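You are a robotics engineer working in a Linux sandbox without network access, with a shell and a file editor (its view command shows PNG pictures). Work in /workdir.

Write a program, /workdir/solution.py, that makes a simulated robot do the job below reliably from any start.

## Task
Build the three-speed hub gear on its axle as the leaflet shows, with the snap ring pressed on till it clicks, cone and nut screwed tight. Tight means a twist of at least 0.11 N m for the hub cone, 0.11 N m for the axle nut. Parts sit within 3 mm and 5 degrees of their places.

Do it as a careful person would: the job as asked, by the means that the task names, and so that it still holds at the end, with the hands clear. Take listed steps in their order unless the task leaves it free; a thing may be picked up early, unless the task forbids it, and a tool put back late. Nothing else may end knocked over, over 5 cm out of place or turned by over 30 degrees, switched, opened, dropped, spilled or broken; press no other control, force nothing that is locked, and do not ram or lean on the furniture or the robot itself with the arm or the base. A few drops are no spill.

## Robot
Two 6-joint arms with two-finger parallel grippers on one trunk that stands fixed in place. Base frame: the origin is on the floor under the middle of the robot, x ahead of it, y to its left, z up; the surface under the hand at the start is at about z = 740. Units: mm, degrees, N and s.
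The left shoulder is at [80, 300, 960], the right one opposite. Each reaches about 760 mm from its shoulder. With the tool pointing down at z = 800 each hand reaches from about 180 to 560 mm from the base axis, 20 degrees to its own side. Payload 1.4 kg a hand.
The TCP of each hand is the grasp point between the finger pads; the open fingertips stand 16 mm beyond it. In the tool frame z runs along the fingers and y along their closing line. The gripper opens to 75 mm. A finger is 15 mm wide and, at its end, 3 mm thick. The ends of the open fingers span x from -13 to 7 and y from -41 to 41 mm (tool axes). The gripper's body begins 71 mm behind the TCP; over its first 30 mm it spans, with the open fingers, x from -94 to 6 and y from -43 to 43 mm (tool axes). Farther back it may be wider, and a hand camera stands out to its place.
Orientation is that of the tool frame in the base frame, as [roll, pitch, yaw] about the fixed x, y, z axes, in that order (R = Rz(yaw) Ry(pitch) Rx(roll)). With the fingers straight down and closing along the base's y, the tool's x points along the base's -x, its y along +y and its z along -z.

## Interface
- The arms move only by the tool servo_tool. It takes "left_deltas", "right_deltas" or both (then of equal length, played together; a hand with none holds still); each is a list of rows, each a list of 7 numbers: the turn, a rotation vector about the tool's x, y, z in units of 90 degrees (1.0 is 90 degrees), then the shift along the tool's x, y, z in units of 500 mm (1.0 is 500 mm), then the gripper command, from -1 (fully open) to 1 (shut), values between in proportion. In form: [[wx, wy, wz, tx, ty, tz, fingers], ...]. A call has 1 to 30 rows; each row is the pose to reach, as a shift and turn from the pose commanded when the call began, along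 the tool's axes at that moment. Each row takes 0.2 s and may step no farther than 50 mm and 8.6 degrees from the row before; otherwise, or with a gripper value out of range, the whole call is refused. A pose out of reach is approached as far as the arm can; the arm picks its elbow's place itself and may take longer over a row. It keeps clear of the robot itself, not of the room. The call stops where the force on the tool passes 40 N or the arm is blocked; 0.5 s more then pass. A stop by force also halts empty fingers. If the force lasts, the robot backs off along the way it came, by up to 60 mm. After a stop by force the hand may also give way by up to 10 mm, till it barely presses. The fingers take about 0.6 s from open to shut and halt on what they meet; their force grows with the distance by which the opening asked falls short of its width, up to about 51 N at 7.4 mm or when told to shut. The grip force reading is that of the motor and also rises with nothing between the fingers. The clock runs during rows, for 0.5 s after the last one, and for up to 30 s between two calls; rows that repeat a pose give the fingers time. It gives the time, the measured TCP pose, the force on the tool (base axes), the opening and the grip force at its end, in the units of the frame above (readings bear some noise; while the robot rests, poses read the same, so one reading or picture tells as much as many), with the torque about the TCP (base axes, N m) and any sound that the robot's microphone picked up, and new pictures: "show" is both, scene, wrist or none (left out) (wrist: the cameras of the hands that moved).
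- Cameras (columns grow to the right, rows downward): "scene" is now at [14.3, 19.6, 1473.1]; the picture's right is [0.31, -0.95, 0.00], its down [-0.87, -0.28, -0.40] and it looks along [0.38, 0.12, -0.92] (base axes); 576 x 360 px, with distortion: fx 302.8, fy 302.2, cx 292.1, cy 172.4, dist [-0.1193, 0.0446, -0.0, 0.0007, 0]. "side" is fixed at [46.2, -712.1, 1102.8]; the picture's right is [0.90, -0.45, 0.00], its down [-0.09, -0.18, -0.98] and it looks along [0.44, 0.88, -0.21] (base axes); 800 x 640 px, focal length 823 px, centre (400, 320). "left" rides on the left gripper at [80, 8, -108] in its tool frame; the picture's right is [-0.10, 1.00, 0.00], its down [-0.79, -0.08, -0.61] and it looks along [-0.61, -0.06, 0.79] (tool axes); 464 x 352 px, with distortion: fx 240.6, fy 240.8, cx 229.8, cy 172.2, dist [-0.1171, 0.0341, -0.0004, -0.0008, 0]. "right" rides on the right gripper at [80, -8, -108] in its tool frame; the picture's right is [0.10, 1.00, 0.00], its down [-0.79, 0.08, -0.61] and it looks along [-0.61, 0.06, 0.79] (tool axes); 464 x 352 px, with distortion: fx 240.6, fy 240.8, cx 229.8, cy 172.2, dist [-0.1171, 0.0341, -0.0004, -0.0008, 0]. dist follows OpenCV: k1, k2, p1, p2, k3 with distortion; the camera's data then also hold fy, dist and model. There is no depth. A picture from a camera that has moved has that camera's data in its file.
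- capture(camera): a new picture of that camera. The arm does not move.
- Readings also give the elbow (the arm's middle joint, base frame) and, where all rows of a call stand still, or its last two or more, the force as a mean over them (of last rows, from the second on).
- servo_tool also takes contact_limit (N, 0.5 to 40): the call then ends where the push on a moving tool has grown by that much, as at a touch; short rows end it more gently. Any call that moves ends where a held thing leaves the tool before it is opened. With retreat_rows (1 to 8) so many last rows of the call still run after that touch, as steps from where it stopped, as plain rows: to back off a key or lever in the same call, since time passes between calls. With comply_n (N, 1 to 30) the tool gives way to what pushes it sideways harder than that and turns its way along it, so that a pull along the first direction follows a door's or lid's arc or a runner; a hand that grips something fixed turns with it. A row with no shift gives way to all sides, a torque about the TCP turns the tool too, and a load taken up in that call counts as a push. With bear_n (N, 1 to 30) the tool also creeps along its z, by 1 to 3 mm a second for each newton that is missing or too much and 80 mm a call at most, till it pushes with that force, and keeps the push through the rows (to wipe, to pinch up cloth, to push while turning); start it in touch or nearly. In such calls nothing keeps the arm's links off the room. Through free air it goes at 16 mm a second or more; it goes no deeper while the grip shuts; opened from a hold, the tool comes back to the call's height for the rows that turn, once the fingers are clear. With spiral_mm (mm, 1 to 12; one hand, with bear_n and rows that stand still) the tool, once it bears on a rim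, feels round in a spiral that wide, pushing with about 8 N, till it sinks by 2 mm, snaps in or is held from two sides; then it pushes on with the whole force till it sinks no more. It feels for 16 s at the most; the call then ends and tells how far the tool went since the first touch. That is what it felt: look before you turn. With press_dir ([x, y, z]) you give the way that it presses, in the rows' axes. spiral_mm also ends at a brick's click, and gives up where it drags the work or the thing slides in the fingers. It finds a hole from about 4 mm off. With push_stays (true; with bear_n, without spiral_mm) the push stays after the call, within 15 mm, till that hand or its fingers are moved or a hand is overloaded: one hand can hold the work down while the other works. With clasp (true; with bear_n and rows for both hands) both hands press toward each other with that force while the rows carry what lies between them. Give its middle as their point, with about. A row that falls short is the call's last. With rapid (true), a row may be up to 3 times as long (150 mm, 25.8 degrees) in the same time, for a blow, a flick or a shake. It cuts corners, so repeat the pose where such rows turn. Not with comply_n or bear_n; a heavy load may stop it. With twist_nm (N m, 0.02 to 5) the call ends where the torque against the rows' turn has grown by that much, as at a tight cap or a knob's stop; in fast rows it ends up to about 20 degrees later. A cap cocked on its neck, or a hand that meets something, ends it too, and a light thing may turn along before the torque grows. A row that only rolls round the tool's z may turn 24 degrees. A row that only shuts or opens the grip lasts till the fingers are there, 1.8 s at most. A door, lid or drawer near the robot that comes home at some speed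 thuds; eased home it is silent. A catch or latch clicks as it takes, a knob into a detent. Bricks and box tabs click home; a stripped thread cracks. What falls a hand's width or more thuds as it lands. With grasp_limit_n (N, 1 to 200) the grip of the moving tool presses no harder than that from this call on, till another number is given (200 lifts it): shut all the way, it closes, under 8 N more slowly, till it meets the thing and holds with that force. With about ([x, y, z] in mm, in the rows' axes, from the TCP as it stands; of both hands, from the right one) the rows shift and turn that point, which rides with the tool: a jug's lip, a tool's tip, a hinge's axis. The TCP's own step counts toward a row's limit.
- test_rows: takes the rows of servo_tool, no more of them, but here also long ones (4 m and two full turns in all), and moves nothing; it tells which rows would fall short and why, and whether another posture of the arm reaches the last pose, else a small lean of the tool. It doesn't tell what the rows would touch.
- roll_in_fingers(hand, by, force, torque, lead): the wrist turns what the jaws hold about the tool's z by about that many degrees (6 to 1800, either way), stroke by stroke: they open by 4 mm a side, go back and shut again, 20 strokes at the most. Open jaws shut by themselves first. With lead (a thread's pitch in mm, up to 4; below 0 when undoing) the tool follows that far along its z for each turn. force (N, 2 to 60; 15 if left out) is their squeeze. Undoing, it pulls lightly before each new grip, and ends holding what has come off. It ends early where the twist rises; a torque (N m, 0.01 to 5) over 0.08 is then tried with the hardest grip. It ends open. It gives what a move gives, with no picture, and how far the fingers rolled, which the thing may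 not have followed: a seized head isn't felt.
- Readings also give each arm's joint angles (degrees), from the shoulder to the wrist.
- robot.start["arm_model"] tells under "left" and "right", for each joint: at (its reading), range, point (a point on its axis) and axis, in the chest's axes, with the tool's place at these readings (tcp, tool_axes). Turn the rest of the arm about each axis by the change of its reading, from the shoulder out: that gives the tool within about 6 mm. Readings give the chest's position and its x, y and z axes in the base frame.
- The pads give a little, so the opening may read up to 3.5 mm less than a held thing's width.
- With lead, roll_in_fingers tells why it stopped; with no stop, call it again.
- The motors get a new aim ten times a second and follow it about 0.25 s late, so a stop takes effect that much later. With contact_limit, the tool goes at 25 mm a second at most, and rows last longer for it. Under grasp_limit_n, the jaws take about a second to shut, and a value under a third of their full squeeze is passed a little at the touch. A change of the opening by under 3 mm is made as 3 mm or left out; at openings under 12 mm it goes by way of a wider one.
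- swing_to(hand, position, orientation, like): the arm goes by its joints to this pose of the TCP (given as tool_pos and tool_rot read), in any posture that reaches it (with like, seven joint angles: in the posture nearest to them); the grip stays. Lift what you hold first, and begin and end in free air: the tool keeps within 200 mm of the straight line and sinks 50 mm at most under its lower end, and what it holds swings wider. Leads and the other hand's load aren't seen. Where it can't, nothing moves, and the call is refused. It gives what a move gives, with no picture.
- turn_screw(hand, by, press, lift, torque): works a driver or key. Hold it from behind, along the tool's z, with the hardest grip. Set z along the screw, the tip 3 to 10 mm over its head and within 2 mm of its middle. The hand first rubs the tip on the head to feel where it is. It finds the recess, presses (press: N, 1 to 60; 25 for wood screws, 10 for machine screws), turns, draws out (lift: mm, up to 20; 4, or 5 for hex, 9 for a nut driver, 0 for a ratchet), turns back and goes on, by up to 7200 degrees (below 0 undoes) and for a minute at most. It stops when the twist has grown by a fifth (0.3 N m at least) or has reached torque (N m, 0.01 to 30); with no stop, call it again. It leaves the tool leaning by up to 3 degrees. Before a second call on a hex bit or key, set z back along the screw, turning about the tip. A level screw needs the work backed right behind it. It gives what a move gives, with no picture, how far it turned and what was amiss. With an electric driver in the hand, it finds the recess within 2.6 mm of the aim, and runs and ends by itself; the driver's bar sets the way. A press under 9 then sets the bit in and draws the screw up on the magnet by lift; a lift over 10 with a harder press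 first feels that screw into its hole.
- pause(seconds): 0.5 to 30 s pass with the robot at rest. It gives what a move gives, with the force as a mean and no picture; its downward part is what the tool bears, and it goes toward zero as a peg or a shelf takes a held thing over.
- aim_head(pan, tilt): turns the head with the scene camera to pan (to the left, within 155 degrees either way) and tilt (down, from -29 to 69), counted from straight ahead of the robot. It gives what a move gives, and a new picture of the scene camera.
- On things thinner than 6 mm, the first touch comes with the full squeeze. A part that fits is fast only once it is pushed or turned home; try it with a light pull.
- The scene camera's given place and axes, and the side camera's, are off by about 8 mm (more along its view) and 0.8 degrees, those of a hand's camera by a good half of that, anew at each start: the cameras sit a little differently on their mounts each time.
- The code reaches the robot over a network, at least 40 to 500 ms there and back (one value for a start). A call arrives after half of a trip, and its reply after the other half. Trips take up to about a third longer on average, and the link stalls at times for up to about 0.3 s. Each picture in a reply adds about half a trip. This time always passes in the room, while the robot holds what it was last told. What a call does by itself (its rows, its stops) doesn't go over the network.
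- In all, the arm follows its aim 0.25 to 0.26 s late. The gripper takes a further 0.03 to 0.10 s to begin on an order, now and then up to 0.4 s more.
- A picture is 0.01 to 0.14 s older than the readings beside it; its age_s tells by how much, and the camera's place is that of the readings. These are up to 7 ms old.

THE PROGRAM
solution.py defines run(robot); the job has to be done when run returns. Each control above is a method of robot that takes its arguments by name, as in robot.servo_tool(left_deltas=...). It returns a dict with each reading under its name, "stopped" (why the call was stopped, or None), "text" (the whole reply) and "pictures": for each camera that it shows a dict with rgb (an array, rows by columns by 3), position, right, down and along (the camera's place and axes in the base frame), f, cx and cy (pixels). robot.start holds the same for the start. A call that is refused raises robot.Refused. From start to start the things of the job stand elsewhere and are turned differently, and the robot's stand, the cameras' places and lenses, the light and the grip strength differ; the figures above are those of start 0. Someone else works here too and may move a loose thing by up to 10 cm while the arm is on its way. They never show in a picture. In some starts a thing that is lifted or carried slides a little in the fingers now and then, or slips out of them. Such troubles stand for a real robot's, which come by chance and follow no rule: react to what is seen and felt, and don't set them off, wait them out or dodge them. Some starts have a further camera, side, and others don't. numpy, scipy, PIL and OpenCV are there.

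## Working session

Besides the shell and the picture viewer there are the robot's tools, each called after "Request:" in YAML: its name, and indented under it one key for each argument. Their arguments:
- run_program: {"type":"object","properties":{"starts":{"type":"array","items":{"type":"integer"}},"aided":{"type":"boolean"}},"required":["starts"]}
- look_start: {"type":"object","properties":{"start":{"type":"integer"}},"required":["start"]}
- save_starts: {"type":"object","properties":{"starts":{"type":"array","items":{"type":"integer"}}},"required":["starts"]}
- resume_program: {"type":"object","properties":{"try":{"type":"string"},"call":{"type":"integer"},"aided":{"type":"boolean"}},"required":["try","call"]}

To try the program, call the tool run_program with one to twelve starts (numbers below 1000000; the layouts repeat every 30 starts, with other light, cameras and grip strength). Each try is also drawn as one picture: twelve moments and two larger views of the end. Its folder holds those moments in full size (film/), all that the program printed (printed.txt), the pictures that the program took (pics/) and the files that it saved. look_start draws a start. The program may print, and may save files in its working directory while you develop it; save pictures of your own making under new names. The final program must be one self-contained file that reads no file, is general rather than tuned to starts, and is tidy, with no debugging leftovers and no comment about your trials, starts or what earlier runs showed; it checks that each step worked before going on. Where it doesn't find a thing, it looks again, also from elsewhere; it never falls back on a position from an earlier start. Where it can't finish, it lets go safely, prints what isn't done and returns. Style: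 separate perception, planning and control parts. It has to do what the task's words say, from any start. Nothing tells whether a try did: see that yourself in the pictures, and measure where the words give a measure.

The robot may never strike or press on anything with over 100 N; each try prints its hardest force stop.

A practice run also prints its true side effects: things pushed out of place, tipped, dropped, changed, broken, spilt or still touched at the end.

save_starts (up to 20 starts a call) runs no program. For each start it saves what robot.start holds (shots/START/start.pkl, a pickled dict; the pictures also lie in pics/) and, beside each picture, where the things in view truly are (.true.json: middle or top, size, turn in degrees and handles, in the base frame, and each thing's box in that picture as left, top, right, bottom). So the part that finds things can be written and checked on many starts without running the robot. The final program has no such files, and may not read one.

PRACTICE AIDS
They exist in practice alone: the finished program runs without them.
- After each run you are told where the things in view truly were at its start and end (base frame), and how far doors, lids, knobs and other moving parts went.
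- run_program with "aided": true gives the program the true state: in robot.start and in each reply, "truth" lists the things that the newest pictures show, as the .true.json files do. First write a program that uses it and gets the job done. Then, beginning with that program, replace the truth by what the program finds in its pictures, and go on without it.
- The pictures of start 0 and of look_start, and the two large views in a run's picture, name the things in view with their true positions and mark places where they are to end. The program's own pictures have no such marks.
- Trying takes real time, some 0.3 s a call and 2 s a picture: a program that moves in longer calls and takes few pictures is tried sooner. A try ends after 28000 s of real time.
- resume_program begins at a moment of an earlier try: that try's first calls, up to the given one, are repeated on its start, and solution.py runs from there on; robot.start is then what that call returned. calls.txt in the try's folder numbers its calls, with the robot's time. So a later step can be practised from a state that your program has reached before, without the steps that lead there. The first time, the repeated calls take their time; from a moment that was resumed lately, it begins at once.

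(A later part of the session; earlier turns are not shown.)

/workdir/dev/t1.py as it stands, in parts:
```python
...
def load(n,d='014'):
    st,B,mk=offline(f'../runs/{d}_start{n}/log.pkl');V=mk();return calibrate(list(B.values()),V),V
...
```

```bash
cd /workdir; cat src/47_finding.py src/48_survey.py
```

```text
# ---------------------------------------------------------------------------
# Perception: finding things on the bench
# ---------------------------------------------------------------------------

def enclosing(points):
    """Middle, length, width and heading of the least rectangle round points on the bench."""
    middle, (length, width), yaw = cv2.minAreaRect(points[:, :2].astype(np.float32))
    return (np.r_[middle, TABLE], length, width, yaw) if length > width else (np.r_[middle, TABLE], width, length, yaw + 90)


def sight(view, shape, pose, doubt, others=()):
    """Fits a large shape to one view whose camera may be off by doubt millimetres at the shape."""
    distance = norm(pose[:3, 3] - view.pose[:3, 3])
    if doubt > 2:
        pose = slid(view, pose, match(view, shape, pose, doubt * view.focal[0] / distance, others)[0])
    view.slack = 0.01
    reaches = (6, 5, 4, 3, 2, 2) if doubt > 2 else (3, 2, 2)
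    return fit(shape, pose, spread(doubt, doubt / 4), [view], others, reaches)


def is_steel_blue(contrast):
    return (contrast[..., 1] > 0.13) & (contrast[..., 1] > contrast[..., 0] + 0.03) & (contrast[..., 2] < -0.15)


def is_wood(contrast):
    return (contrast[..., 0] > 0.25) & (contrast[..., 1] < 0.05)


def find_fixture(views):
    """The view and the fit that show best the fixture on which most views agree."""
    found = []
    for view in views:
        for pixels in blobs(is_steel_blue(view.contrast) & view.clear, 300):
            middle, length, width, yaw = enclosing(view.on_level(pixels[::5], TABLE + 7))
            if 70 < length < 145 and 45 < width < 115:
                guesses = [upright(middle, yaw + turn) for turn in range(0, 180, 10)]
                guess = max(guesses, key=lambda pose: match(view, FIXTURE, pose, 12, step=3)[1])
                found.append((view, sight(view, FIXTURE, guess, 12)))
    merits = np.array([max(0, one.score - 0.6) * one.samples for _, one in found])
    if not merits.any():
        raise Setback("the axle was not found")
    places = np.array([one.pose[:2, 3] for _, one in found])
    agreed = (np.linalg.norm(places[:, None] - places, axis=2) < 60) @ merits
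    return found[np.argmax(merits * (agreed > 0.6 * agreed.max()))]


class Grid:
    """Cells that cover the bench within the arms' reach."""

    STEP = 4.0
    CELLS = np.stack(np.meshgrid(np.arange(60, 860, STEP), np.arange(-760, 760, STEP), indexing="ij"), -1)

    @classmethod
    def votes(cls, views, masks, z):
        """For each cell at the level z, how many views have it in their mask, and how many see it at all."""
        coarse = cv2.resize(cls.CELLS, None, fx=0.2, fy=0.2, interpolation=cv2.INTER_AREA)
        points = np.c_[coarse.reshape(-1, 2), np.full(coarse.size // 2, z)]
        counts = np.zeros((*cls.CELLS.shape[:2], 2))
        for view, mask in zip(views, masks):
            seen = apply(inv(view.pose), points)
            pixels = np.where(seen[:, 2:] > 0.45 * np.linalg.norm(seen, axis=1)[:, None], view.pixels(seen), -1e4)
            pixels = cv2.resize(pixels.reshape(coarse.shape), cls.CELLS.shape[1::-1])
            both = np.dstack([mask & view.clear, view.clear]).astype(np.float32)
            counts += sample(both, pixels) * view.inside(pixels)[..., None]
        return counts[..., 0], counts[..., 1]

    @classmethod
    def points(cls, pixels):
        return cls.CELLS[pixels[:, 1], pixels[:, 0]]


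def find_tray(views, shape):
    """The pose of the wooden tray that holds this job's flat parts."""
    wood, seen = Grid.votes(views, [is_wood(view.contrast) for view in views], TABLE + 10)
    best, pose = 0.0, None
    for cells in blobs(cv2.morphologyEx(np.uint8(wood > 0.5 * seen + 0.3), cv2.MORPH_OPEN, np.ones((5, 5))), 1200):
        middle, length, width, yaw = enclosing(Grid.points(cells))
        if length < 330 and width < 260:
            near = sorted(views, key=lambda view: -len(view.edges(TRAY, upright(middle, yaw + 90))[0]))[:4]
            for guess in upright(middle, yaw + 90), upright(middle, yaw - 90):
                for one in (sight(view, shape, guess, 15) for view in near):
                    if one.score * one.samples > best and one.score > 0.3:
                        best, pose = one.score * one.samples, upright((*one.pose[:2, 3], TABLE), yaw_of(one.pose))
    if pose is None:
        raise Setback("the tray was not found")
    return pose


def calibrate_on(calibration, views, landmark, shape, doubts, least):
    """Adds the sightings of a landmark to the calibration, view by view."""
    left = list(views)
    for doubt in doubts:
        for view in list(left):
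            place = calibration.places[landmark]
            if len(view.update().edges(shape, place)[0]) > 120:
                found = sight(view, shape, place, doubt)
                if found.score > least and found.samples > 100:
                    calibration.add(view, landmark, found)
                    calibration.solve(2, settled=doubt < 10)
                    left.remove(view)
    for view in views:
        view.update()


def calibrate(bodies, views):
    """Finds the fixture and the tray, and with them the arms' errors."""
    calibration, tray = Calibration(bodies), loaded_tray()
    first, found = find_fixture(views)
    calibration.add(first, FIXTURE, found)
    calibration.solve(settled=False)
    calibrate_on(calibration, [view for view in views if view is not first], FIXTURE, FIXTURE, (40, 25), 0.62)
    calibration.places[TRAY] = find_tray([view.update() for view in views], tray)
    calibrate_on(calibration, views, TRAY, tray, (12,), 0.45)
    for landmark, shape, least in (FIXTURE, FIXTURE, 0.6), (TRAY, tray, 0.45):
        calibration.sightings = [one for one in calibration.sightings if one.landmark is not landmark]
        calibrate_on(calibration, views, landmark, shape, (5,), least)
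    return calibration


class Part:
    def __init__(self, kind, pose):
        self.kind, self.pose = kind, pose

    @property
    def middle(self):
        return apply(self.pose, UP * self.kind.height / 2)

    @property
    def body(self):
        return self.kind.shape, self.pose

    @property
    def lying(self):
        return tilt_of(self.pose) > 45


def resting_poses(kind, foot):
    """The ways in which a part may rest on a spot."""
    poses = [upright(foot, yaw) for yaw in np.arange(0, kind.period or 1, 22.5 if kind.radius < 15 else 20)]
    if kind in LYING:
        lying = frame(UP * LYING[kind], rot((90, 0, 0))) @ frame(-UP * kind.height / 2)
        poses += [upright(foot, yaw) @ lying for yaw in np.arange(0, 180, 22.5)]
    return poses


def colour_match(colour, contrast):
    """How well (0 to 1) the mean tints of a patch suit a colour."""
    red, blue, light = contrast
    margins = {BRASS: [-0.22 - blue], BLUE: [blue - red - 0.2],
               DARK: [-0.3 - light, 0.24 - blue + red, blue + 0.2], SILVER: [light + 0.45, 0.24 - blue + red, blue + 0.15]}
    return float(np.clip(0.65 + 4 * min(margins[colour]), 0.1, 1))


class Backdrop:
    """A view in which the bench, the bare tray and the fixture's plate count as background."""

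    def __init__(self, view, fixture, tray, known):
        self.view = view
        self.foreign = np.clip(2.2 * stands_out(view.contrast) - 0.8, 0, 1)
        self.free = view.clear & ~silhouette(view, [*known, (FIXTURE_FITTINGS, fixture), (TRAY_FITTINGS, tray)], 3)
        for base, scale in ((TRAY, tray), (0.25, 0.5, 9)), ((FIXTURE_PLATE, fixture), (0.3, 0.3, 1.2)):
            cover = silhouette(view, [base], 1) & self.free
            if cover.sum() > 100:
                usual = np.median(view.contrast[cover], axis=0)
                unlike = np.clip(2 * np.linalg.norm((view.contrast - usual) / scale, axis=2) - 1, 0, 1)
                self.foreign = np.where(cover, np.minimum(unlike, self.foreign), self.foreign)
                self.free &= ~cover | (cv2.erode(np.uint8(cover), np.ones((5, 5))) > 0) | (view.contrast[..., 2] < -0.8)

    def shows(self, point):
        pixel = self.view.project(point)[0]
        return (self.view.inside(pixel, 8) and sample(np.uint8(self.free) * 255, pixel + ngon(4, 6)[None]).mean() > 110
                and not PEDESTAL.hides(point[None], self.view.pose[:3, 3], 5)[0])

    def likeness(self, kind, pose):
        """How well (0 to 1) a part explains the patch that it covers."""
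        left, top = np.maximum(self.view.project(pose[:3, 3])[0].astype(int) - 110, 0)
        window = np.s_[top:top + 220, left:left + 220]
        inside = np.float32(silhouette(self.view, [(kind.shape, pose)])[window])
        near = (cv2.dilate(inside, np.ones((7, 7))) > 0) & self.free[window]
        if (inside * near).sum() < max(4, 0.5 * inside.sum()):
            return 0.0
        seen, expected = self.foreign[window][near], cv2.GaussianBlur(inside, (0, 0), 0.7)[near]
        missing = np.maximum(expected - seen, 0).sum() * (0.25 if kind.colour == SILVER else 1)
        shared = np.minimum(seen, expected)
        overlap = shared.sum() / (seen.sum() + missing + 1e-6)
        tint = shared ** 3 @ self.view.contrast[window][near] / ((shared ** 3).sum() + 1e-6)
        return overlap ** 2 * colour_match(kind.colour, tint)

    def patches(self):
        """The small foreign patches: their middle pixels, their widths as angles, and their tints."""
        for pixels in blobs((self.foreign > 0.6) & self.free, 7):
            ground = self.view.on_level(pixels, TABLE)
            ahead = ground.mean(0) - self.view.pose[:3, 3]
            depth, width = np.ptp(ground @ rot(UP * heading(ahead)), axis=0)[:2]
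            if width < 90 and depth < 150 and norm(ahead) < 640:
                yield pixels.mean(0), width / norm(ahead), self.view.contrast[pixels[:, 1], pixels[:, 0]].mean(0)


def support(spot, fixture, tray):
    """The height of what a part on the spot would stand on."""
    for shape, pose, height in (TRAY, tray, 16), (TRAY, tray, 10), (FIXTURE_PLATE, fixture, 7.25):
        point = np.r_[apply(inv(pose), spot)[:2], height - 0.5]
        if shape.hides(point[None], point + 100 * UP + 1e-3, 0)[0]:
            return TABLE + height
    return TABLE


def spots(kind, patches, fixture, tray):
    """Where patches of a kind's size and colour lie on the bench."""
    seeds = []
    for view, (pixel, angle, tint) in patches:
        level = support(view.on_level(pixel, TABLE + 9 + kind.shows_at)[0], fixture, tray)
        spot = view.on_level(pixel, level + kind.shows_at)[0]
        distance = norm(spot - view.pose[:3, 3])
        if -5 - 0.3 * kind.radius < angle * distance / 2 - kind.radius < 6 and colour_match(kind.colour, tint) > 0.25:
            seeds.append([*spot[:2], level, 1 / distance])
    seeds = np.reshape(seeds, (-1, 4))
    while len(seeds):
        close = np.linalg.norm(seeds[:, None, :2] - seeds[:, :2], axis=2) < 9 + 0.4 * kind.radius
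        members = close[np.argmax(close @ seeds[:, 3])]
        yield np.median(seeds[members, :3], axis=0)
        seeds = seeds[~members]


def identify(kind, spot, backdrops):
    """How well a part of the kind, resting near the spot, suits the nearest views, and that part."""
    backdrops = sorted(backdrops, key=lambda one: norm(one.view.pose[:3, 3] - spot))
    near = list(itertools.islice((one for one in backdrops if one.shows(spot + kind.shows_at * UP)), 4))
    if not near:
        return 0.0, None
    poses = resting_poses(kind, spot)
    spans = [(6 + 0.2 * kind.radius) * one.view.focal[0] / norm(one.view.pose[:3, 3] - spot) for one in near]
    shifts = [[match(one.view, kind.shape, pose, span, step=1) for one, span in zip(near, spans)] for pose in poses]
    best = np.argmax([sum(merit for _, merit in one) for one in shifts])
    scores, places = [], []
    for one, (shift, _) in zip(near, shifts[best]):
        one.view.slack, start = 0.01, slid(one.view, poses[best], shift)
        found = fit(kind.shape, start, spread((2, 2, 0.1), (0.1, 0.1, 8), start), [one.view], reaches=(2, 2))
        scores.append(one.likeness(kind, found.pose) * found.score)
        places.append(found.pose[:3, 3])
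    pose = frame(np.average(places, 0, np.square(scores) + 1e-9), poses[best][:3, :3])
    return sum(sorted(scores)[-3:]) / (min(3, len(scores)) + 0.3), Part(kind, pose)


def within_reach(point):
    return min(norm(point[:2] - (60, side)) for side in (300, -300)) < 720 and abs(point[1]) < 680


def find_parts(views, wanted, fixture, tray, known):
    """The likeliest parts of the wanted kinds, each with its score."""
    backdrops = [Backdrop(view, fixture, tray, known) for view in views]
    patches = [(one.view, patch) for one in backdrops for patch in one.patches()]
    guesses = [identify(kind, spot, backdrops) for kind in wanted
               for spot in spots(kind, patches, fixture, tray) if within_reach(spot)]
    chosen = []
    for score, part in sorted(guesses, key=lambda guess: -guess[0]):
        if (score > 0.08 and sum(other.kind is part.kind for _, other in chosen) < wanted[part.kind] and
                all(norm((part.middle - other.middle)[:2]) > 0.7 * (part.kind.radius + other.kind.radius) for _, other in chosen)):
            chosen.append((score, part))
    return chosen, guesses


def find_clutter(views, known):
    """Points on the outside of whatever else stands on the bench, and the cells that lie well within the bare bench."""
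    foreign = [(stands_out(view.contrast) > 0.5) & ~silhouette(view, known, 5) for view in views]
    votes, seen = Grid.votes(views, foreign, TABLE)
    bench = cv2.morphologyEx(np.uint8(seen - votes > 0.7 * seen + 0.4), cv2.MORPH_OPEN, np.ones((7, 7)))
    standing = cv2.fillConvexPoly(np.zeros_like(bench), cv2.convexHull(cv2.findNonZero(bench)), 1)
    standing = cv2.erode(standing, np.ones((7, 7)), borderValue=0) & np.uint8(votes > 0.9)
    points = []
    for z in np.arange(TABLE + 4, TABLE + 260, 10):
        votes, seen = Grid.votes(views, foreign, z) if z < TABLE + 160 else (votes, seen)
        above = cv2.morphologyEx(standing & np.uint8(seen - votes < 0.6 + 0.1 * seen), cv2.MORPH_OPEN, np.ones((2, 2)))
        outside = (standing > cv2.erode(above, np.ones((3, 3)))) & (z > TABLE + 4)
        points.append(np.c_[Grid.CELLS[outside], np.full(outside.sum(), z)])
        standing = above
    return np.concatenate(points), Grid.CELLS[::7, ::7][cv2.erode(bench, np.ones((21, 21)))[::7, ::7] > 0]


class Bench:
    """What is known of the things on the bench."""

    def __init__(self, calibration):
        self.calibration = calibration
        self.fixture, self.tray = calibration.places[FIXTURE], calibration.places[TRAY]
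        self.on_tray = [Part(kind, self.tray @ pose) for kind, pose in ON_TRAY]
        self.loose, self.built = [], []
        self.clutter, self.bare = np.zeros((0, 3)), np.zeros((0, 2))

    @property
    def axle(self):
        return self.fixture[:3, 3]

    @property
    def stack(self):
        return [(FIXTURE, self.fixture)] + [part.body for part in self.built]

    def bodies(self, without=()):
        parts = self.on_tray + self.loose + self.built
        return [(FIXTURE, self.fixture), (TRAY, self.tray)] + [part.body for part in parts if part not in without]

    def take_stock(self, views):
        """Finds the loose parts that are not yet built in, and the clutter."""
        wanted = collections.Counter(LOOSE) - collections.Counter(part.kind for part in self.built)
        known = [part.body for part in self.on_tray + self.built]
        self.loose = [part for _, part in find_parts(views, wanted, self.fixture, self.tray, known)[0]]
        self.clutter, self.bare = find_clutter(views, self.bodies())
```

```bash
cd /workdir; cat src/50_planning.py dev/devkit.py dev/x1.py dev/x2.py dev/sn.py dev/dv.py
```

```text
# ---------------------------------------------------------------------------
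# Planning: grasps, clear ways and places to watch from
# ---------------------------------------------------------------------------

Grip = collections.namedtuple("Grip", "width tip pitch force")
Grip.__doc__ = "Width between the pads, height of the fingertips on the part, the pitch that suits best, and the squeeze."
GRIPS = {CAGE: Grip(47.2, 10, 47, 30), PIN: Grip(5, 19, 44, 20), PINION: Grip(14.8, 2.5, 36, 20),
         PLATE: Grip(44, 0, 36, 25), CLUTCH: Grip(16, 7, 28, 25), GEAR_RING: Grip(56, 24, 32, 40),
         SPRING: Grip(14, 6, 28, 10), PAWL: Grip(12, 8, 44, 20), BALL_RING: Grip(58, 8, 28, 35),
         DRIVER: Grip(35.2, 17, 28, 30), SPROCKET: Grip(58, 0, 20, 25), SNAP_RING: Grip(43.6, 0.5, 20, 25),
         RACE: Grip(23.6, 0, 24, 15), CONE: Grip(22.5, 4, 20, 25), NUT: Grip(16.6, 2.5, 20, 25)}
FINGERTIP = np.array([(4.87, 0, 16.45), (-5.98, 0, 14.33)])
AXLE_TOP = 146.7
HOVER = 45.0


def grasp(kind, foot, azimuth, pitch):
    """The tool pose at which the fingertips pinch a part that stands on foot."""
    R = leaning(foot, azimuth, pitch)[:3, :3]
    share = np.clip(0.5 + pitch / 60, 0.1, 0.9)
    tips = FINGERTIP @ R.T
    pinch = np.r_[(share * tips[0] + (1 - share) * tips[1])[:2], tips[:, 2].min() - GRIPS[kind].tip]
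    return frame(foot - pinch, R)


def grasp_azimuths(part):
    """The azimuths from which the fingers close squarely on a standing part."""
    step, phase = {PAWL: (180, 90), NUT: (60, 0), SPROCKET: (180 / 13, 7)}.get(part.kind, (12, 0))
    return yaw_of(part.pose) + phase + np.arange(0, 359.9, step)


@functools.lru_cache(maxsize=None)
def hand_planes(opening):
    """The bounding planes of the hand's bodies, those of all but the fingers with an allowance."""
    solids = [planes + (0, 0, 0, -3 * (corners[:, 2].min() < -100)) for planes, corners in hand_shape(opening).solids]
    return np.concatenate(solids), np.cumsum([0] + [len(planes) for planes in solids[:-1]])


class Room:
    """The free space round one hand."""

    def __init__(self, bodies, points=()):
        self.points = np.concatenate([apply(pose, shape.cloud) for shape, pose in bodies] + list(points))
        self.tree = cKDTree(self.points)

    def clearance(self, tool, opening, load=None):
        """About how far (up to 30 mm) the hand, and the load that it holds, keep from everything."""
        planes, starts = hand_planes(round(opening))
        near = self.points[self.tree.query_ball_point(apply(tool, (0, 0, -95)), 165)]
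        gap = min(30, apply(tool, np.concatenate(hand_shape(round(opening)).hulls[6:]))[:, 2].min() - TABLE - 3)
        if len(near):
            near = apply(inv(tool), near)
            near = near[(np.abs(near[:, 1]) < 92) & (near[:, 2] < 47)]
            gap = np.maximum.reduceat(near @ planes[:, :3].T + planes[:, 3], starts, axis=1).min(initial=gap)
        if load is not None:
            gap = min(gap, self.tree.query(apply(tool, load), distance_upper_bound=30)[0].min())
        return gap


def arm_cloud(arm, joints=None):
    """Points on the hand and the forearm, grown a little."""
    frames = arm.chain.frames((arm.posture.joints if joints is None else joints) + arm.body.errors[:6])
    links = [a + np.outer(np.linspace(0, 1, 8), b - a) for a, b in zip(frames[1:4, :3, 3], frames[2:5, :3, 3])]
    around = np.r_[np.eye(3), -np.eye(3)] * 45
    return np.r_[apply(frames[6], hand_shape(round(arm.opening / 25) * 25).cloud), (np.concatenate(links)[:, None] + around).reshape(-1, 3)]


Way = collections.namedtuple("Way", "arm pick place")


class Planner:
    """Chooses how to take a part and how to bring it to its place."""

    def __init__(self, bench, arms):
        self.bench, self.arms = bench, arms

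    def room(self, without=(), other=None):
        return Room([(PEDESTAL, np.eye(4))] + self.bench.bodies(without),
                    [self.bench.clutter] + ([] if other is None else [arm_cloud(other)]))

    @staticmethod
    def reaches(arm, tool, margin=4):
        joints = arm.body.joints(tool)
        return arm.chain.margin(joints) > margin and joints[2] > 2.5 * margin + 5

    def descends(self, arm, room, tool, opening, rise, gap=1.5):
        """Whether the hand can come straight down to the pose from so high above it."""
        return (all(self.reaches(arm, raised(tool, height)) for height in (0, rise)) and
                all(room.clearance(raised(tool, height), opening) > gap + 0.04 * height
                    for height in (0, 8, 18, 30, rise)))

    @staticmethod
    def askew(arm, tool):
        """By how many degrees the hand points away from straight out."""
        return wrap(azimuth_of(tool) - heading(tool[:3, 3] - arm.chain.base))

    def picks(self, part, pitches):
        """All grasps on a standing part that an arm reaches, the handiest first."""
        found = []
        for arm, azimuth, pitch in itertools.product(self.arms, grasp_azimuths(part), pitches):
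            tool = grasp(part.kind, part.pose[:3, 3], azimuth, pitch)
            if self.reaches(arm, tool):
                far = max(0, norm((self.bench.axle - arm.chain.base)[:2]) - 480)
                found.append((abs(pitch - pitches[0]) + 0.12 * abs(self.askew(arm, tool)) + 0.04 * far, arm, tool))
        return [one[1:] for one in sorted(found, key=lambda one: one[0])]

    def placing(self, arm, room, kind, hold, seat, period, rise, askew=60):
        """The handiest tool pose that sets a held part on a seat; it may be turned there by steps of period."""
        tools = [seat @ upright((0, 0, 0), yaw) @ inv(hold) for yaw in np.arange(0, 359.9, period or 10)]
        for tool in sorted(tools, key=lambda tool: abs(self.askew(arm, tool))):
            if abs(self.askew(arm, tool)) < askew and self.descends(arm, room, tool, GRIPS[kind].width + 7, rise):
                return tool
        return None

    def way(self, part, seat, period, rise, pitches):
        """One grasp that takes the part from where it stands to a seat."""
        room = self.room([part])
        for arm, tool in self.picks(part, pitches):
            if self.descends(arm, room, tool, wide_for(part.kind), HOVER):
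                place = self.placing(arm, room, part.kind, inv(tool) @ part.pose, seat, period, rise)
                if place is not None:
                    return Way(arm, tool, place)
        return None

    def lifted(self, arm, joints):
        """Joint readings for a pose high above this one, drawn in as far as need be."""
        tool = arm.body.tool(Posture(joints, np.zeros(6)))
        inward = -direction(heading(tool[:3, 3] - arm.chain.base))
        for back, steeper in sorted(itertools.product(range(-120, 241, 30), range(-30, 31, 10)), key=lambda x: abs(x[0]) + 3 * abs(x[1])):
            high = shifted(turned(tool, np.cross(UP, inward) * steeper, tool[:3, 3]), inward * back + UP * max(0, TABLE + 225 - tool[2, 3]))
            if self.reaches(arm, high):
                return arm.body.joints(high)
        return joints

    def route(self, arm, goal, load=None):
        """Joint readings through which the arm swings to the goal clear of everything."""
        room, start = self.room([arm.load], arm.other), arm.aim

        def gap(joints):
            return room.clearance(arm.body.tool(Posture(joints, np.zeros(6))), arm.opening, load)

        def clear(a, b):
            n = math.ceil(np.abs(b - a).max() / 1.5) + 1
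            return all(gap(q) > min(20, *(free + 1.5 * np.abs(q - end).max() for end, free in ends))
                       for q in np.linspace(a, b, n + 1)[1:-1])

        ends = [(start, gap(start) - 3), (goal, gap(goal) - 3)]
        up, over = self.lifted(arm, start), self.lifted(arm, goal)
        back = [np.r_[q[0], arm.rest[1:]] for q in (start, goal)]
        for vias in [], [up], [over], [up, over], [up, *back, over], [*back, over], [up, *back], back:
            stops = [start, *vias, goal]
            if all(clear(a, b) for a, b in zip(stops, stops[1:])):
                return stops[1:]
        raise Setback(f"the {arm.side} arm has no clear way")

    def lookout(self, arm, tools, opening, points):
        """Joint readings from which the idle arm sees the points well while the other hand works at the tool poses."""
        busy = [arm_cloud(arm.other, arm.other.body.joints(tool)) for tool in tools]
        room, target, options = Room([(PEDESTAL, np.eye(4))] + self.bench.bodies(), [self.bench.clutter] + busy), np.mean(points, 0), []
        ahead, working = heading(target - arm.chain.base), azimuth_of(tools[-1])
        for distance, swing, aside, down in itertools.product((150, 175, 200, 235, 280, 340, 420), range(-45, 46, 15), (-27, 0, 27), (22, 32)):
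            across = abs(math.sin(math.radians(ahead + swing - working)))
            tool = leaning(target, ahead + swing + aside, 52.3 - down + (8 if aside else 20))
            eye = target - distance * (direction(ahead + swing) * math.cos(math.radians(down)) - UP * math.sin(math.radians(down)))
            options.append((min(across, 0.9) / (distance + 60) * (1 + abs(aside) / 200 + down / 400), shifted(tool, eye - (tool @ arm.body.mount)[:3, 3])))
        for _, tool in sorted(options, key=lambda option: -option[0]):
            if self.reaches(arm, tool) and room.clearance(tool, 0) > 24:
                eye = (tool @ arm.body.mount)[:3, 3]
                if not hand_shape(0, False).hides(apply(inv(tool), points), apply(inv(tool), eye), 3).any():
                    return arm.body.joints(tool)
        raise Setback("there is no place to watch from")


def wide_for(kind):
    """The opening with which the fingers come down round a part."""
    return min(Arm.WIDE, GRIPS[kind].width + 16)


import pickle,sys,os,time,copyreg,traceback
np.set_printoptions(precision=2,suppress=True,linewidth=200)
NAMED={k:v for k,v in globals().items() if isinstance(v,(Kind,Shape))}
NAMED.update({k+'.shape':v.shape for k,v in list(NAMED.items()) if isinstance(v,Kind)})
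NAME_OF={id(v):k for k,v in NAMED.items()}
class Dev: calls=0;robot=None;hands=None;shots=[];n=0;t0=time.time()
class Counted:
    def __init__(s,r):s.r=r;s.start=r.start;s.Refused=r.Refused
    def __getattr__(s,k):
        def f(**kw):
            Dev.calls+=1;o=getattr(s.r,k)(**kw)
            for key in o:
                if any(w in key for w in('sound','heard','microphone')):print('  SOUND',Dev.calls,key,o[key],file=LOGF)
            return o
        return f
class P(pickle.Pickler):
    def persistent_id(s,o):
        if isinstance(o,Counted):return 'robot'
        if isinstance(o,type) and globals().get(o.__name__) is o:return 'class '+o.__name__
        return NAME_OF.get(id(o))
    def reducer_override(s,o):
        if isinstance(o,View):return(object.__new__,(type(o),),{k:v for k,v in o.__dict__.items() if k not in('image','slopes','contrast','clear')})
        if isinstance(o,Shape):return(object.__new__,(Shape,),{k:v for k,v in o.__dict__.items() if k not in('cloud','hulls')})
        return NotImplemented
class U(pickle.Unpickler):
    def persistent_load(s,k):return Dev.robot if k=='robot' else globals()[k[6:]] if k.startswith('class ') else NAMED[k]
def dump(o,f):
    with open(f,'wb') as h:P(h,4).dump(o)
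def undump(f):return U(open(f,'rb')).load()
def checkpoint(name):
    dump((Dev.calls,Dev.hands),f'cp_{name}.pkl');print('checkpoint',name,'call',Dev.calls,'t',round(time.time()-Dev.t0),file=LOGF,flush=True)
LOGF=sys.stdout
def note(tag,*a):
    if a and isinstance(a[0],Part):
        part,views,score=a[:3];pose=a[3] if len(a)>3 else part.pose;b=Dev.hands.bench;Dev.n+=1
        dump((tag,part.kind,pose,views,[x for x in b.bodies([part])]),f'n{Dev.n:03d}.pkl')
        rel=untwist(pose)-np.r_[b.axle,0,0,0]
        print(f'[{Dev.n} c{Dev.calls}]',tag,part.kind.name,round(score,2),rel[:3].round(2),'tilt',pose[:2,2].round(3)*57.3,'yaw',round(yaw_of(pose),1),*a[4:],file=LOGF,flush=True)
    else:print(f'   c{Dev.calls}',tag,*[round(x,2) if isinstance(x,float) else x for x in a],file=LOGF,flush=True)
def begin(robot,resume=None):
    global LOGF
    LOGF=open('log.txt','w');Dev.robot=Counted(robot)
    if resume:
        Dev.calls,Dev.hands=undump(resume)
    else:Dev.hands=Hands(Dev.robot)
    return Dev.hands
def run(robot):
    h=begin(robot);h.get_acquainted();checkpoint('seen');b=h.bench
    part=[p for p in b.loose if p.kind is CAGE][0];seat=upright(b.axle+UP*40.8)
    t=time.time();way=h.planner.way(part,seat,0,112,[47,45,49]);arm=way.arm;note('way',arm.side,time.time()-t,azimuth_of(way.pick),pitch_of(way.pick),azimuth_of(way.place))
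    h.take(arm,part,way.pick);b.loose.remove(part);checkpoint('taken')
    seat=upright(seat[:3,3],yaw_of(way.place@arm.hold))
    h.travel(arm,arm.body.joints(raised(seat,125)@inv(arm.hold)))
    arm.other.grip(0)
    q=h.planner.lookout(arm.other,[raised(way.place,z) for z in(125,60,0)],55,np.array([b.axle+UP*z for z in(50,100,160)]))
    h.travel(arm.other,q);checkpoint('over')
    for z in(112,60,33,33,20,8,2,0):
        hold=h.gauge(arm);arm.settle(raised(seat,z)@inv(hold),.4,2 if z>30 else 0)
    h.gauge(arm)
    arm.grip(58);arm.load=None;b.built.append(part);arm.glide(raised(arm.tool,30));arm.look();arm.other.look();checkpoint('cage')
def run(robot):
    h=begin(robot,'/workdir/runs/015_start0/cp_over.pkl');b=h.bench;arm=h.arms[0];seat=upright(b.axle+UP*40.8,30)
    send=arm._send;R=[]
    def s2(c,**o):
        q0=arm.posture.joints;c0=arm.chain.joints(arm.commanded);send(c,**o);q=arm.posture.joints
        R.append((c0,q0,np.array(c),q));note('dc',c[-1]-c0,'dq',q-q0,'lag',c[-1]-q,'err',apply(arm.tool,FINGERTIP[0])-apply(G,FINGERTIP[0]))
    arm._send=s2
    for z,d in((130,0),(120,0),(150,2),(125,-1)):
        G=shifted(raised(seat,z),(d,d,0))@inv(arm.hold);note('goal',z);arm.settle(G,.2,5)
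    pickle.dump(R,open('R.pkl','wb'))
# show notes: sn.py rundir n n n ... [s=scale] [w=size] [c=cols] [raw]
from dv import *
o=dict(s='3',w='400',c='4');A=[a for a in sys.argv[2:] if a.isdigit()];o.update(a.split('=') for a in sys.argv[2:] if '=' in a)
ims=[];d=sys.argv[1] if '/' in sys.argv[1] else '../runs/'+sys.argv[1]
for n in map(int,A):
    tag,kind,pose,views,bodies=undump(f'{d}/n{n:03d}.pkl');c=apply(pose,UP*kind.height/2)
    for v in views[-2:] if 'last' not in sys.argv else views[-1:]:
        near=[b for b in bodies if norm((b[1][:3,3]-c)[:2])<45]
        m=draw(v,[] if 'raw' in sys.argv else [(kind.shape,pose)]+near,float(o['s']),c,(int(o['w']),)*2);cv2.putText(m,str(n),(3,14),0,.5,(255,255,0));ims.append(m)
mont(ims,int(o['c']),'../pics/a.png')
from lib import *
import pickle,glob,sys,json
from mont import mont
from scipy.spatial import cKDTree
np.set_printoptions(precision=2,suppress=True,linewidth=200)
def campose(p):
    u,_,v=np.linalg.svd(np.array([p['right'],p['down'],p['along']],float).T);return frame(p['position'],u@v)
def toolpose(r,s): return frame(r[s+'_tool_pos'],Rotation.from_euler('xyz',r[s+'_tool_rot'],degrees=True).as_matrix())
def draw(view,items,scale=3,about=None,size=(300,300),flip=True,gamma=.75):
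    m=cv2.resize((255*(view.rgb/255.)**gamma).astype(np.uint8),None,fx=scale,fy=scale,interpolation=cv2.INTER_CUBIC)
    C=[(255,0,0),(255,0,255),(0,0,255),(0,160,255)]
    for i,(s,T) in enumerate(items):
        uv=view.edges(s,T,[o for j,o in enumerate(items) if j!=i])[1]
        for u in uv:cv2.circle(m,tuple((((u+.5)*scale-.5)*16).astype(int)),10,C[i%4],-1,cv2.LINE_AA,4)
    if about is not None:m=cv2.getRectSubPix(m,size,tuple(np.clip(view.project(about)[0],0,[463,351])*scale))
    return m[::-1,::-1].copy() if flip else m
class Frozen:
    def __init__(s):s.c=[];s.i=None
    def __enter__(s):
        s.old=Shape._samples
        def f(sh,L,m):
            if s.i is None:s.c.append(s.old(sh,L,m));return s.c[-1]
            s.i+=1;return s.c[s.i-1]
        Shape._samples=f;return s
    def __exit__(s,*a):Shape._samples=s.old
def dimfit(build,D,obs,cov,fixed=(),iters=5,reach=2,dsig=1.5,quiet=False):
    """obs: list of [views,pose]"""
    D=dict(D);keys=[k for k in D if k not in fixed];obs=[list(o) for o in obs];ns=lambda d:type('d',(),d)
    for it in range(iters):
        with Frozen() as F:
            sh=build(ns(D));alt=[]
            for k in keys:F.i=0;alt.append(build(ns({**D,k:D[k]+.02})))
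        A=np.eye(len(keys))/dsig**2;b=np.zeros(len(keys));rs=[];sc=[]
        for o in obs:
            for v in o[0]:v.slack=.01
            f=fit(sh,o[1],cov,o[0],(),(reach+1,reach));T=o[1]=f.pose;sc.append(f.score);R=[]
            for v in o[0]:
                P,uv,n,w=v.edges(sh,T)
                if len(P)==0:continue
                off,g=v.seek(uv,n,reach);eye=(inv(T)@v.pose)[:3,3];allp=sh.edges(eye)[0]
                idx=cKDTree(allp).query(P)[1]
                K=np.array([((v.project(apply(T,a.edges(eye)[0][idx]))-uv)*n).sum(1)/.02 for a in alt]).T
                R.append(np.c_[-off,w*g/(1+(off/(reach/2.5))**2)**2,v.gradients(T,P,n),K])
            if not R:continue
            R=np.concatenate(R);r,w,J,K=R[:,0],R[:,1],R[:,2:8],R[:,8:]
            Hi=np.linalg.inv(J.T@(J*w[:,None])+np.linalg.inv(cov));B=K.T@(J*w[:,None])
            A+=K.T@(K*w[:,None])-B@Hi@B.T;b+=K.T@(w*r)-B@Hi@(J.T@(w*r));rs.append(np.sqrt((w*r*r).sum()/(w.sum()+1e-9)))
        for k,x in zip(keys,-np.linalg.solve(A,b)):D[k]+=x
    if not quiet:print('rms',np.mean(rs).round(2),'score',np.mean(sc).round(2),'dict('+','.join(f'{k}={v:.2f}' for k,v in D.items())+')')
    return D,obs,build(ns(D))
def offline(f):
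    st,L=pickle.load(open(f,'rb'));B={}
    for s in('left','right'):
        B[s]=Body(Chain(st['arm_model'][s],np.array(st['chest position'])),inv(toolpose(st,s))@campose(st['pictures'][s]));m=B[s].mount
        sc=B[s].find_mount([l[4] for l in L if l[1]==s and l[0]=='sweep'][:12:2],75);B[s].mscore=sc
    def mk():
        V=[]
        for tag,s,po,r,pic in L:
            o='left' if s=='right' else 'right'
            v=HandView(pic,Stance(B[s],Posture(*po),r[s+'_opening']),Stance(B[o],Posture(B[o].chain.joints(toolpose(r,o)),np.zeros(6)),r[o+'_opening']));v.tag=tag;V.append(v)
        return V
    return st,B,mk
def truth(n):
    T={}
    for f in glob.glob(f'/workdir/shots/{n}/pics/*.true.json'):
        for t in json.load(open(f))['things']:T[t['name'],tuple(t['centre'])]=t
    return list(T.values())
```

View /workdir/start0/pics/000_scene.png

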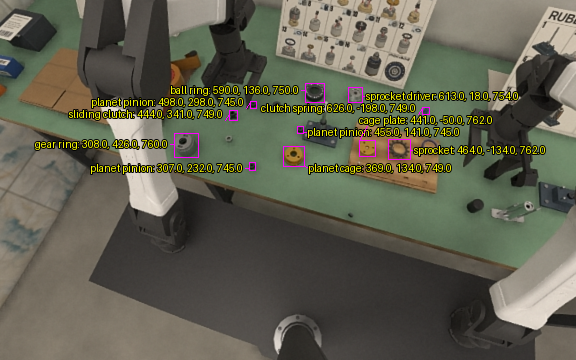

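```bash
cd /workdir; cat runs/015_start0/log.txt | cut -c1-150; ls runs/015_start0 | head -50; cd dev; rm -f ../pics/a.png; python3 sn.py 015_start0 5 8 12 13 s=3 w=400 c=4
```

```text
checkpoint seen call 82 t 51
   c82 way left 0.17 -32.0 47.0 -32.0
[1 c86] locate planet cage 0.72 [-87.42  54.66  -0.8 ] tilt [-0.23  0.11] yaw 31.2
[2 c92] locate planet cage 0.68 [-86.39  54.58  -0.39] tilt [-0.29  0.34] yaw 30.4
[3 c95] locate planet cage 0.69 [-86.05  54.57  -0.54] tilt [-0.34  0.46] yaw 30.4
   c96 gripped 46.5 47.2
[4 c99] held planet cage 0.6 [-89.24  56.07  42.78] tilt [ 0.8  -0.52] yaw 30.2
   c99 change [-0.38  0.92 -0.86  0.56  0.16 -0.04]
checkpoint taken call 99 t 60
checkpoint over call 102 t 64
   c106 register True 0.66 53 [ 2.77  0.84 -0.52  0.17 -0.63 -0.  ]
   c106 register False 0.77 247 [ 1.69  1.23  0.61 -0.29 -0.36 -0.29]
[5 c106] gauge planet cage 0.6 [ -4.9    4.31 159.26] tilt [ 1.32 -0.69] yaw 30.5
   c113 register True 0.66 48 [ 1.57 -0.47 -0.31  0.09 -0.39 -0.  ]
   c113 register False 0.79 243 [ 1.25  1.09  0.2  -0.37 -0.32 -0.24]
[6 c113] gauge planet cage 0.59 [ -1.25  -0.23 151.4 ] tilt [-0.06  0.74] yaw 30.9
   c120 register True 0.61 246 [-0.84 -1.54  0.29 -0.02 -0.04  0.42]
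   c120 register False 0.77 232 [ 1.32  0.76  0.38 -0.53 -0.5  -0.18]
[7 c120] gauge planet cage 0.64 [-3.03  1.67 97.54] tilt [-0.17 -0.23] yaw 30.3
   c127 register True 0.58 323 [-0.43 -0.8  -0.94  0.27 -0.1   0.49]
   c127 register False 0.77 213 [ 1.25  1.2   0.46 -0.3  -0.23 -0.36]
[8 c127] gauge planet cage 0.59 [-0.89  3.87 72.59] tilt [ 0.46 -0.57] yaw 31.4
   c134 register True 0.58 316 [-0.3   0.52 -0.71  0.19 -0.34  0.37]
   c134 register False 0.76 209 [ 1.22  1.04  0.25 -0.41 -0.23 -0.3 ]
[9 c134] gauge planet cage 0.62 [-1.25  1.66 70.58] tilt [-0.06  0.46] yaw 31.3
   c139 register True 0.58 330 [ 0.13  0.7  -0.85  0.25  0.11 -0.06]
   c139 register False 0.75 200 [ 1.23  1.21  0.33 -0.35 -0.42 -0.3 ]
[10 c139] gauge planet cage 0.62 [ 1.43  1.23 60.3 ] tilt [ 0.11 -0.69] yaw 31.1
   c144 register True 0.55 343 [-0.73 -1.08 -0.78  0.04  0.03  0.32]
   c144 register False 0.73 184 [ 1.52  1.37  0.37 -0.3  -0.84 -0.23]
[11 c144] gauge planet cage 0.6 [-0.15  0.29 49.84] tilt [-0.63  0.11] yaw 30.6
   c149 register True 0.58 329 [-1.62 -1.33 -0.52  0.14  0.18  0.28]
   c149 register False 0.72 174 [ 1.32  1.52  0.67 -0.16 -0.59 -0.38]
[12 c149] gauge planet cage 0.61 [ 0.64 -0.01 43.86] tilt [ 0.34 -0.23] yaw 30.8
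   c154 register True 0.55 329 [-1.44 -1.32 -1.05  0.24  0.22  0.04]
   c154 register False 0.72 175 [ 1.49  1.75  0.89 -0.18 -0.75 -0.35]
[13 c154] gauge planet cage 0.62 [ 0.43  0.12 41.56] tilt [ 0.11 -0.  ] yaw 31.1
checkpoint cage call 160 t 90
calls.txt
cp_cage.pkl
cp_over.pkl
cp_seen.pkl
cp_taken.pkl
film
film.png
log.txt
n001.pkl
n002.pkl
n003.pkl
n004.pkl
n005.pkl
n006.pkl
n007.pkl
n008.pkl
n009.pkl
n010.pkl
n011.pkl
n012.pkl
n013.pkl
pics
printed.txt
solution.py
```

```bash
cd /workdir; cat runs/016_start0/log.txt | cut -c1-210; cat dev/x_ctl.py; ls pics
```

```text
   c102 goal 130
   c103 dc [ 0.36 -0.97 -0.75  2.25  1.47  1.79] dq [ 0.17 -0.47 -1.04  1.32  0.33  0.6 ] lag [-0.11 -0.6  -0.22 -0.66  0.4   0.35] err [-2.92  4.5  -5.35]
   c104 dc [-0.41 -0.3   0.18 -2.46  0.15 -1.64] dq [-0.28 -0.41 -0.16 -0.31  0.18 -0.54] lag [-0.24 -0.49  0.12 -2.81  0.37 -0.75] err [-2.86  0.5  -0.65]
   c105 dc [ 0.28  0.71  0.5  -0.95 -0.21  1.49] dq [ 0.2   0.36 -0.02 -0.73  0.12  0.25] lag [-0.17 -0.13  0.64 -3.02  0.04  0.5 ] err [ 0.02  0.39 -1.38]
   c106 dc [-0.33 -0.85  0.17 -0.22 -1.18 -1.05] dq [-0.47 -0.37  0.55 -0.56 -1.   -0.14] lag [-0.03 -0.61  0.25 -2.68 -0.14 -0.41] err [-1.13 -0.46 -0.9 ]
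   c107 dc [ 0.53  0.72 -0.89  1.54  1.69  1.09] dq [ 0.34  0.04 -0.36 -0.12  0.85  0.26] lag [ 0.17  0.07 -0.27 -1.01  0.7   0.42] err [ 1.73 -0.52  1.86]
   c108 dc [-0.14  0.08  0.13  0.47 -0.01 -1.47] dq [-0.05  0.25 -0.25  0.81  0.14 -0.31] lag [ 0.08 -0.1   0.11 -1.36  0.54 -0.74] err [-0.72 -0.65 -0.74]
   c108 goal 120
   c109 dc [ 0.1   0.78  1.87 -3.25 -0.    1.35] dq [ 0.15  0.76  1.91 -2.16  0.1   0.07] lag [ 0.03 -0.08  0.07 -2.45  0.44  0.54] err [-2.42  1.5  -3.58]
   c110 dc [-0.27 -0.75 -0.68 -0.45 -1.33 -0.18] dq [-0.33 -0.4  -0.05 -0.9  -0.48  0.02] lag [ 0.08 -0.44 -0.57 -2.   -0.41  0.35] err [ 0.09 -2.18  2.23]
   c111 dc [ 0.41  0.85 -0.11  1.65 -0.06 -0.29] dq [ 0.32  0.36 -0.62  0.94 -0.31 -0.  ] lag [ 0.18  0.05 -0.05 -1.3  -0.16  0.06] err [1.42 1.19 1.07]
   c112 dc [-0.31 -0.72  1.   -1.7   1.38  0.15] dq [-0.12 -0.38  1.07 -0.74  0.69 -0.01] lag [-0.02 -0.29 -0.12 -2.25  0.52  0.23] err [-2.01  0.43 -1.17]
   c113 dc [ 0.14  0.86 -1.06  1.45 -1.03 -0.11] dq [ 0.15  0.24 -0.3  -0.05 -0.16  0.03] lag [-0.03  0.33 -0.88 -0.75 -0.35  0.09] err [-0.22  0.27 -0.8 ]
   c114 dc [-0.25  0.02 -0.25  0.3  -0.5  -0.04] dq [-0.26  0.45 -1.03  0.73 -0.66 -0.03] lag [-0.02 -0.09 -0.1  -1.19 -0.2   0.08] err [ 1.85 -0.86  0.61]
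   c114 goal 150
   c115 dc [ 0.64 -2.52 -4.91  7.03  1.41  0.72] dq [ 0.73 -2.34 -4.23  6.12  0.89  0.39] lag [-0.11 -0.27 -0.78 -0.28  0.32  0.4 ] err [1.98 0.77 1.19]
   c116 dc [-0.36 -0.01  0.6   0.27  0.08 -0.81] dq [-0.13 -0.09 -0.01  0.84  0.35 -0.03] lag [-0.34 -0.19 -0.18 -0.85  0.06 -0.38] err [-1.99 -0.09 -0.2 ]
   c117 dc [-0.02  0.59  0.1  -1.77 -1.46  0.73] dq [-0.15  0.08  0.02 -0.17 -0.93 -0.04] lag [-0.21  0.32 -0.1  -2.44 -0.47  0.39] err [-0.92  0.77 -0.59]
   c118 dc [ 0.32  0.02  0.07 -0.4   1.47 -0.35] dq [ 0.04  0.09  0.03 -0.3   0.31  0.08] lag [ 0.07  0.26 -0.05 -2.54  0.68 -0.04] err [ 0.04  0.66 -0.74]
   c119 dc [ 0.07 -0.58  0.04 -0.1   0.35 -0.05] dq [ 0.19 -0.1  -0.02 -0.05  0.51 -0.02] lag [-0.05 -0.23 -0.   -2.59  0.53 -0.07] err [0.14 0.37 0.2 ]
   c120 dc [-0.31  0.09  0.05 -0.05 -1.06  0.22] dq [-0.25 -0.02  0.09 -0.1  -0.23 -0.03] lag [-0.12 -0.12 -0.05 -2.55 -0.3   0.18] err [-0.95 -1.46 -0.02]
   c120 goal 125
   c121 dc [-0.64  1.93  4.25 -5.71 -0.96 -1.56] dq [-0.58  1.67  4.21 -5.62 -0.75 -0.86] lag [-0.18  0.14 -0.01 -2.64 -0.51 -0.52] err [-0.74 -0.57 -1.68]
   c122 dc [ 0.27 -0.81  0.02 -0.04  0.41  1.73] dq [ 0.13 -0.13  0.24 -0.61  0.13  0.8 ] lag [-0.04 -0.53 -0.23 -2.07 -0.22  0.41] err [ 1.15  0.19 -0.51]
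   c123 dc [-0.26 -0.07 -0.7   1.76 -0.37 -1.67] dq [-0.41  0.01 -0.66  0.43 -0.52 -0.7 ] lag [ 0.11 -0.61 -0.27 -0.74 -0.07 -0.56] err [ 1.67 -2.5   2.68]
   c124 dc [ 0.53 -0.08  0.96  0.13  1.6   1.63] dq [0.65 0.01 0.72 0.34 1.01 0.73] lag [-0.01 -0.7  -0.03 -0.94  0.51  0.34] err [-1.02  2.89 -3.08]
   c125 dc [-0.5  -0.09 -0.78 -1.4  -1.36 -1.69] dq [-0.41 -0.12 -0.54 -0.08 -0.54 -0.62] lag [-0.1  -0.67 -0.27 -2.27 -0.31 -0.73] err [ 0.12 -1.53  1.67]
   c126 dc [ 0.32  0.24  0.78 -0.13 -0.02  1.52] dq [ 0.18  0.01  0.2  -0.11 -0.08  0.13] lag [ 0.04 -0.43  0.3  -2.28 -0.25  0.66] err [0.43 0.66 0.3 ]
import pickle
np.set_printoptions(precision=2,suppress=True,linewidth=200)
LOG=[]
def run(robot):
    sides=('left','right');sg=dict(left=1,right=-1)
    ch={s:Chain(robot.start['arm_model'][s],np.array([0,0,960.])) for s in sides}
    def read(r,s): return frame(r[s+'_tool_pos'],Rotation.from_euler('xyz',r[s+'_tool_rot'],degrees=True).as_matrix())
    C={};S={}
    def send(Q,tag):
        kw={s+'_deltas':[[float(a) for a in (*(x[3:]/90),*(x[:3]/500),1)] for x in (untwist(inv(C[s])@ch[s].tool(q)) for q in Q[s])] for s in sides}
        r=robot.servo_tool(**kw,show='none');S['r']=r
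        for s in sides:C[s]=ch[s].tool(Q[s][-1])
        LOG.append((tag,{s:(np.array(Q[s]),ch[s].joints(read(r,s)),r[s+'_joint angles'],r[s+'_wrist_force'],r[s+'_wrist_torque']) for s in sides},r['clock']))
        if r['stopped']:print(r['stopped'])
    def ramp(goal,n,tag,hold=1):
        Q={}
        for s in sides:
            a=ch[s].joints(C[s]);Q[s]=[a+(goal[s]-a)*min(1,(k+1)/n) for k in range(n+hold)]
        send(Q,tag)
    for s in sides:
        T=leaning([520,150*sg[s],930],-20*sg[s],42 if s=='left' else 25)
        robot.swing_to(hand=s,position=list(T[:3,3]),orientation=list(Rotation.from_matrix(T[:3,:3]).as_euler('xyz',degrees=True)));C[s]=T
    q0={s:ch[s].joints(C[s]) for s in sides}
    ramp(q0,4,'shut')
    rng=np.random.default_rng(0)
    band=np.array([.1,.3,.3,.55,.5,.6])
    for n in(1,3,8):
        for i in range(25):
            d=rng.choice([-1,1],6)*(band+rng.uniform(0,.5,6))
            ramp({s:q0[s]+d for s in sides},n,f'r{n}')
    for i in range(12):
        d=rng.uniform(-3,3,6);ramp({s:q0[s]+d for s in sides},3,'away')
        A=[(-1)**k*band*a for k,a in enumerate(np.linspace(1.8,.4,8))]
        send({s:[q0[s]+d*.5,q0[s]]+[q0[s]+a for a in A for _ in range(1+i%2)]+[q0[s]]*2 for s in sides},f'dither{i%2}')
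    for i in range(12):
        d=rng.uniform(-3,3,6);ramp({s:q0[s]+d for s in sides},3,'away')
        ramp({s:q0[s]-2.5*band-.2 for s in sides},3,'pre')
        ramp(q0,6,'mono')
    pickle.dump((LOG,q0),open('log.pkl','wb'))
a.png
m_scene.png
m_side.png
```

```bash
cd /workdir/dev; cat > /tmp/a.py <<'E'
import pickle,numpy as np
np.set_printoptions(precision=2,suppress=True,linewidth=200)
L,q0=pickle.load(open('../runs/010_start26/log.pkl','rb'))
for s in('left','right'):
  print(s,q0[s])
  for tag in('r1','r3','r8','mono'):
    R=[(L[i][1][s][0][-1]-L[i-1][1][s][0][-1],L[i][1][s][0][-1]-L[i][1][s][1],L[i][1][s][1]-L[i-1][1][s][1]) for i in range(1,len(L)) if L[i][0]==tag]
    dc,lag,dq=map(np.array,zip(*R))
    band=np.array([.1,.3,.3,.55,.5,.6])
    out=''
    for j in range(6):
        for sg in(1,-1):
            m=sg*dc[:,j]>2*band[j]
            out+=f' {lag[m,j].mean():5.2f}±{lag[m,j].std():.2f}' if m.any() else ' '*11
        out+=' |'
    print(tag.ljust(4),out)
s='left'
for l in L[60:68]:print(l[1][s][1],np.array(l[1][s][2]),l[2])
E
python3 /tmp/a.py; cat steps.py; ls ../runs/00[3-9]*/*.pkl | head -20
```

```text
left [-17.89  20.66  85.18  32.17   1.41   1.57]
r1     0.04±0.15 -0.01±0.11 |  0.33±0.20 -0.22±0.11 | -0.05±0.17 -0.18±0.31 |  0.74±0.10 -0.62±0.14 |  0.71±0.08 -0.56±0.20 |  0.51±0.14 -0.54±0.11 |
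r3     0.01±0.09 -0.10±0.06 |  0.21±0.15 -0.33±0.15 |  0.03±0.19 -0.04±0.17 |  0.44±0.13 -0.65±0.21 |  0.53±0.16 -0.58±0.13 |  0.46±0.11 -0.63±0.09 |
r8    -0.02±0.09 -0.09±0.09 |  0.23±0.12 -0.31±0.13 |  0.01±0.10 -0.01±0.08 |  0.79±0.24 -0.65±0.23 |  0.55±0.19 -0.52±0.11 |  0.53±0.11 -0.55±0.17 |
mono   0.05±0.05            |  0.21±0.07            |  0.08±0.11            |  0.57±0.11            |  0.56±0.07            |  0.58±0.10            |
right [17.75 34.68 57.77 62.57 -0.95 -2.04]
r1     0.02±0.12 -0.06±0.07 |  0.18±0.18 -0.40±0.15 |  0.29±0.20  0.11±0.26 |  0.38±0.34 -0.62±0.20 |  0.52±0.08 -0.50±0.15 |  0.44±0.09 -0.53±0.18 |
r3     0.02±0.10 -0.13±0.05 |  0.19±0.08 -0.32±0.12 | -0.19±0.39 -0.21±0.31 |  0.55±0.16 -0.44±0.31 |  0.38±0.15 -0.51±0.11 |  0.47±0.09 -0.58±0.11 |
r8     0.01±0.09 -0.11±0.07 |  0.34±0.13 -0.35±0.15 | -0.23±0.07 -0.00±0.17 |  0.73±0.19 -0.28±0.28 |  0.46±0.08 -0.57±0.12 |  0.55±0.17 -0.53±0.09 |
mono   0.10±0.06            |  0.35±0.11            | -0.28±0.20            |  0.81±0.21            |  0.38±0.18            |  0.60±0.07            |
[-17.68  20.74  84.98  32.     1.75   0.83] [17.5 20.7  0.  98.8 18.2 88.  -1. ] 86.0
[-18.15  21.37  84.53  32.1    1.14   1.82] [18.  21.4  0.  98.3 18.3 88.8 -1.9] 88.3
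[-17.57  21.25  85.63  31.85   1.9    1.6 ] [17.4 21.3  0.  99.3 18.1 88.  -1.7] 90.7
[-17.41  21.19  85.58  32.47   1.96   2.04] [17.2 21.2  0.  99.3 18.7 87.9 -2.2] 93.0
[-17.58  20.43  84.88  32.6    1.15   1.5 ] [17.4 20.5  0.  98.6 18.9 88.7 -1.7] 95.4
[-18.35  21.03  85.85  31.93   0.83   0.94] [18.1 21.   0.  99.6 18.1 89.  -1.1] 97.8
[-18.    21.1   86.12  32.2    1.75   0.99] [ 17.8  21.1   0.  100.   18.3  88.1  -1.2] 100.2
[-18.13  21.34  85.56  32.     1.02   2.09] [17.9 21.3  0.  99.5 18.1 88.9 -2.2] 102.5
import sys,glob
from kin import *
np.set_printoptions(precision=1,suppress=True,linewidth=200)
s,L=pickle.load(open('../runs/007_start22/log.pkl','rb'))
side='left';k=Kin(s,side)
for l in L:
    if l['side']==side and l['tag'] in('s','step0','step1','pause'):
        r=l['r'];q=np.array(r[side+'_joint angles'])[k.idx]
        qc,_=k.ik(*l['cmd'],q)
        print(l['tag'],l['cmd'][0],np.array(r[side+'_tool_pos']),q-qc,r[side+'_wrist_force'])
../runs/005_start4/v_ballring_42.pkl
../runs/005_start4/v_cage_-8.pkl
../runs/005_start4/v_cage_42.pkl
../runs/005_start4/v_clutch_-8.pkl
../runs/005_start4/v_clutch_42.pkl
../runs/005_start4/v_cone_-8.pkl
../runs/005_start4/v_cone_42.pkl
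../runs/005_start4/v_driver_20.pkl
../runs/005_start4/v_gear_-8.pkl
../runs/005_start4/v_gear_42.pkl
../runs/005_start4/v_nut_42.pkl
../runs/005_start4/v_pawl_-8.pkl
../runs/005_start4/v_pawl_42.pkl
../runs/005_start4/v_pin_-8.pkl
../runs/005_start4/v_pin_42.pkl
../runs/005_start4/v_pinion_-8.pkl
../runs/005_start4/v_pinion_42.pkl
../runs/005_start4/v_plate_-8.pkl
../runs/005_start4/v_plate_42.pkl
../runs/005_start4/v_race_-8.pkl
```

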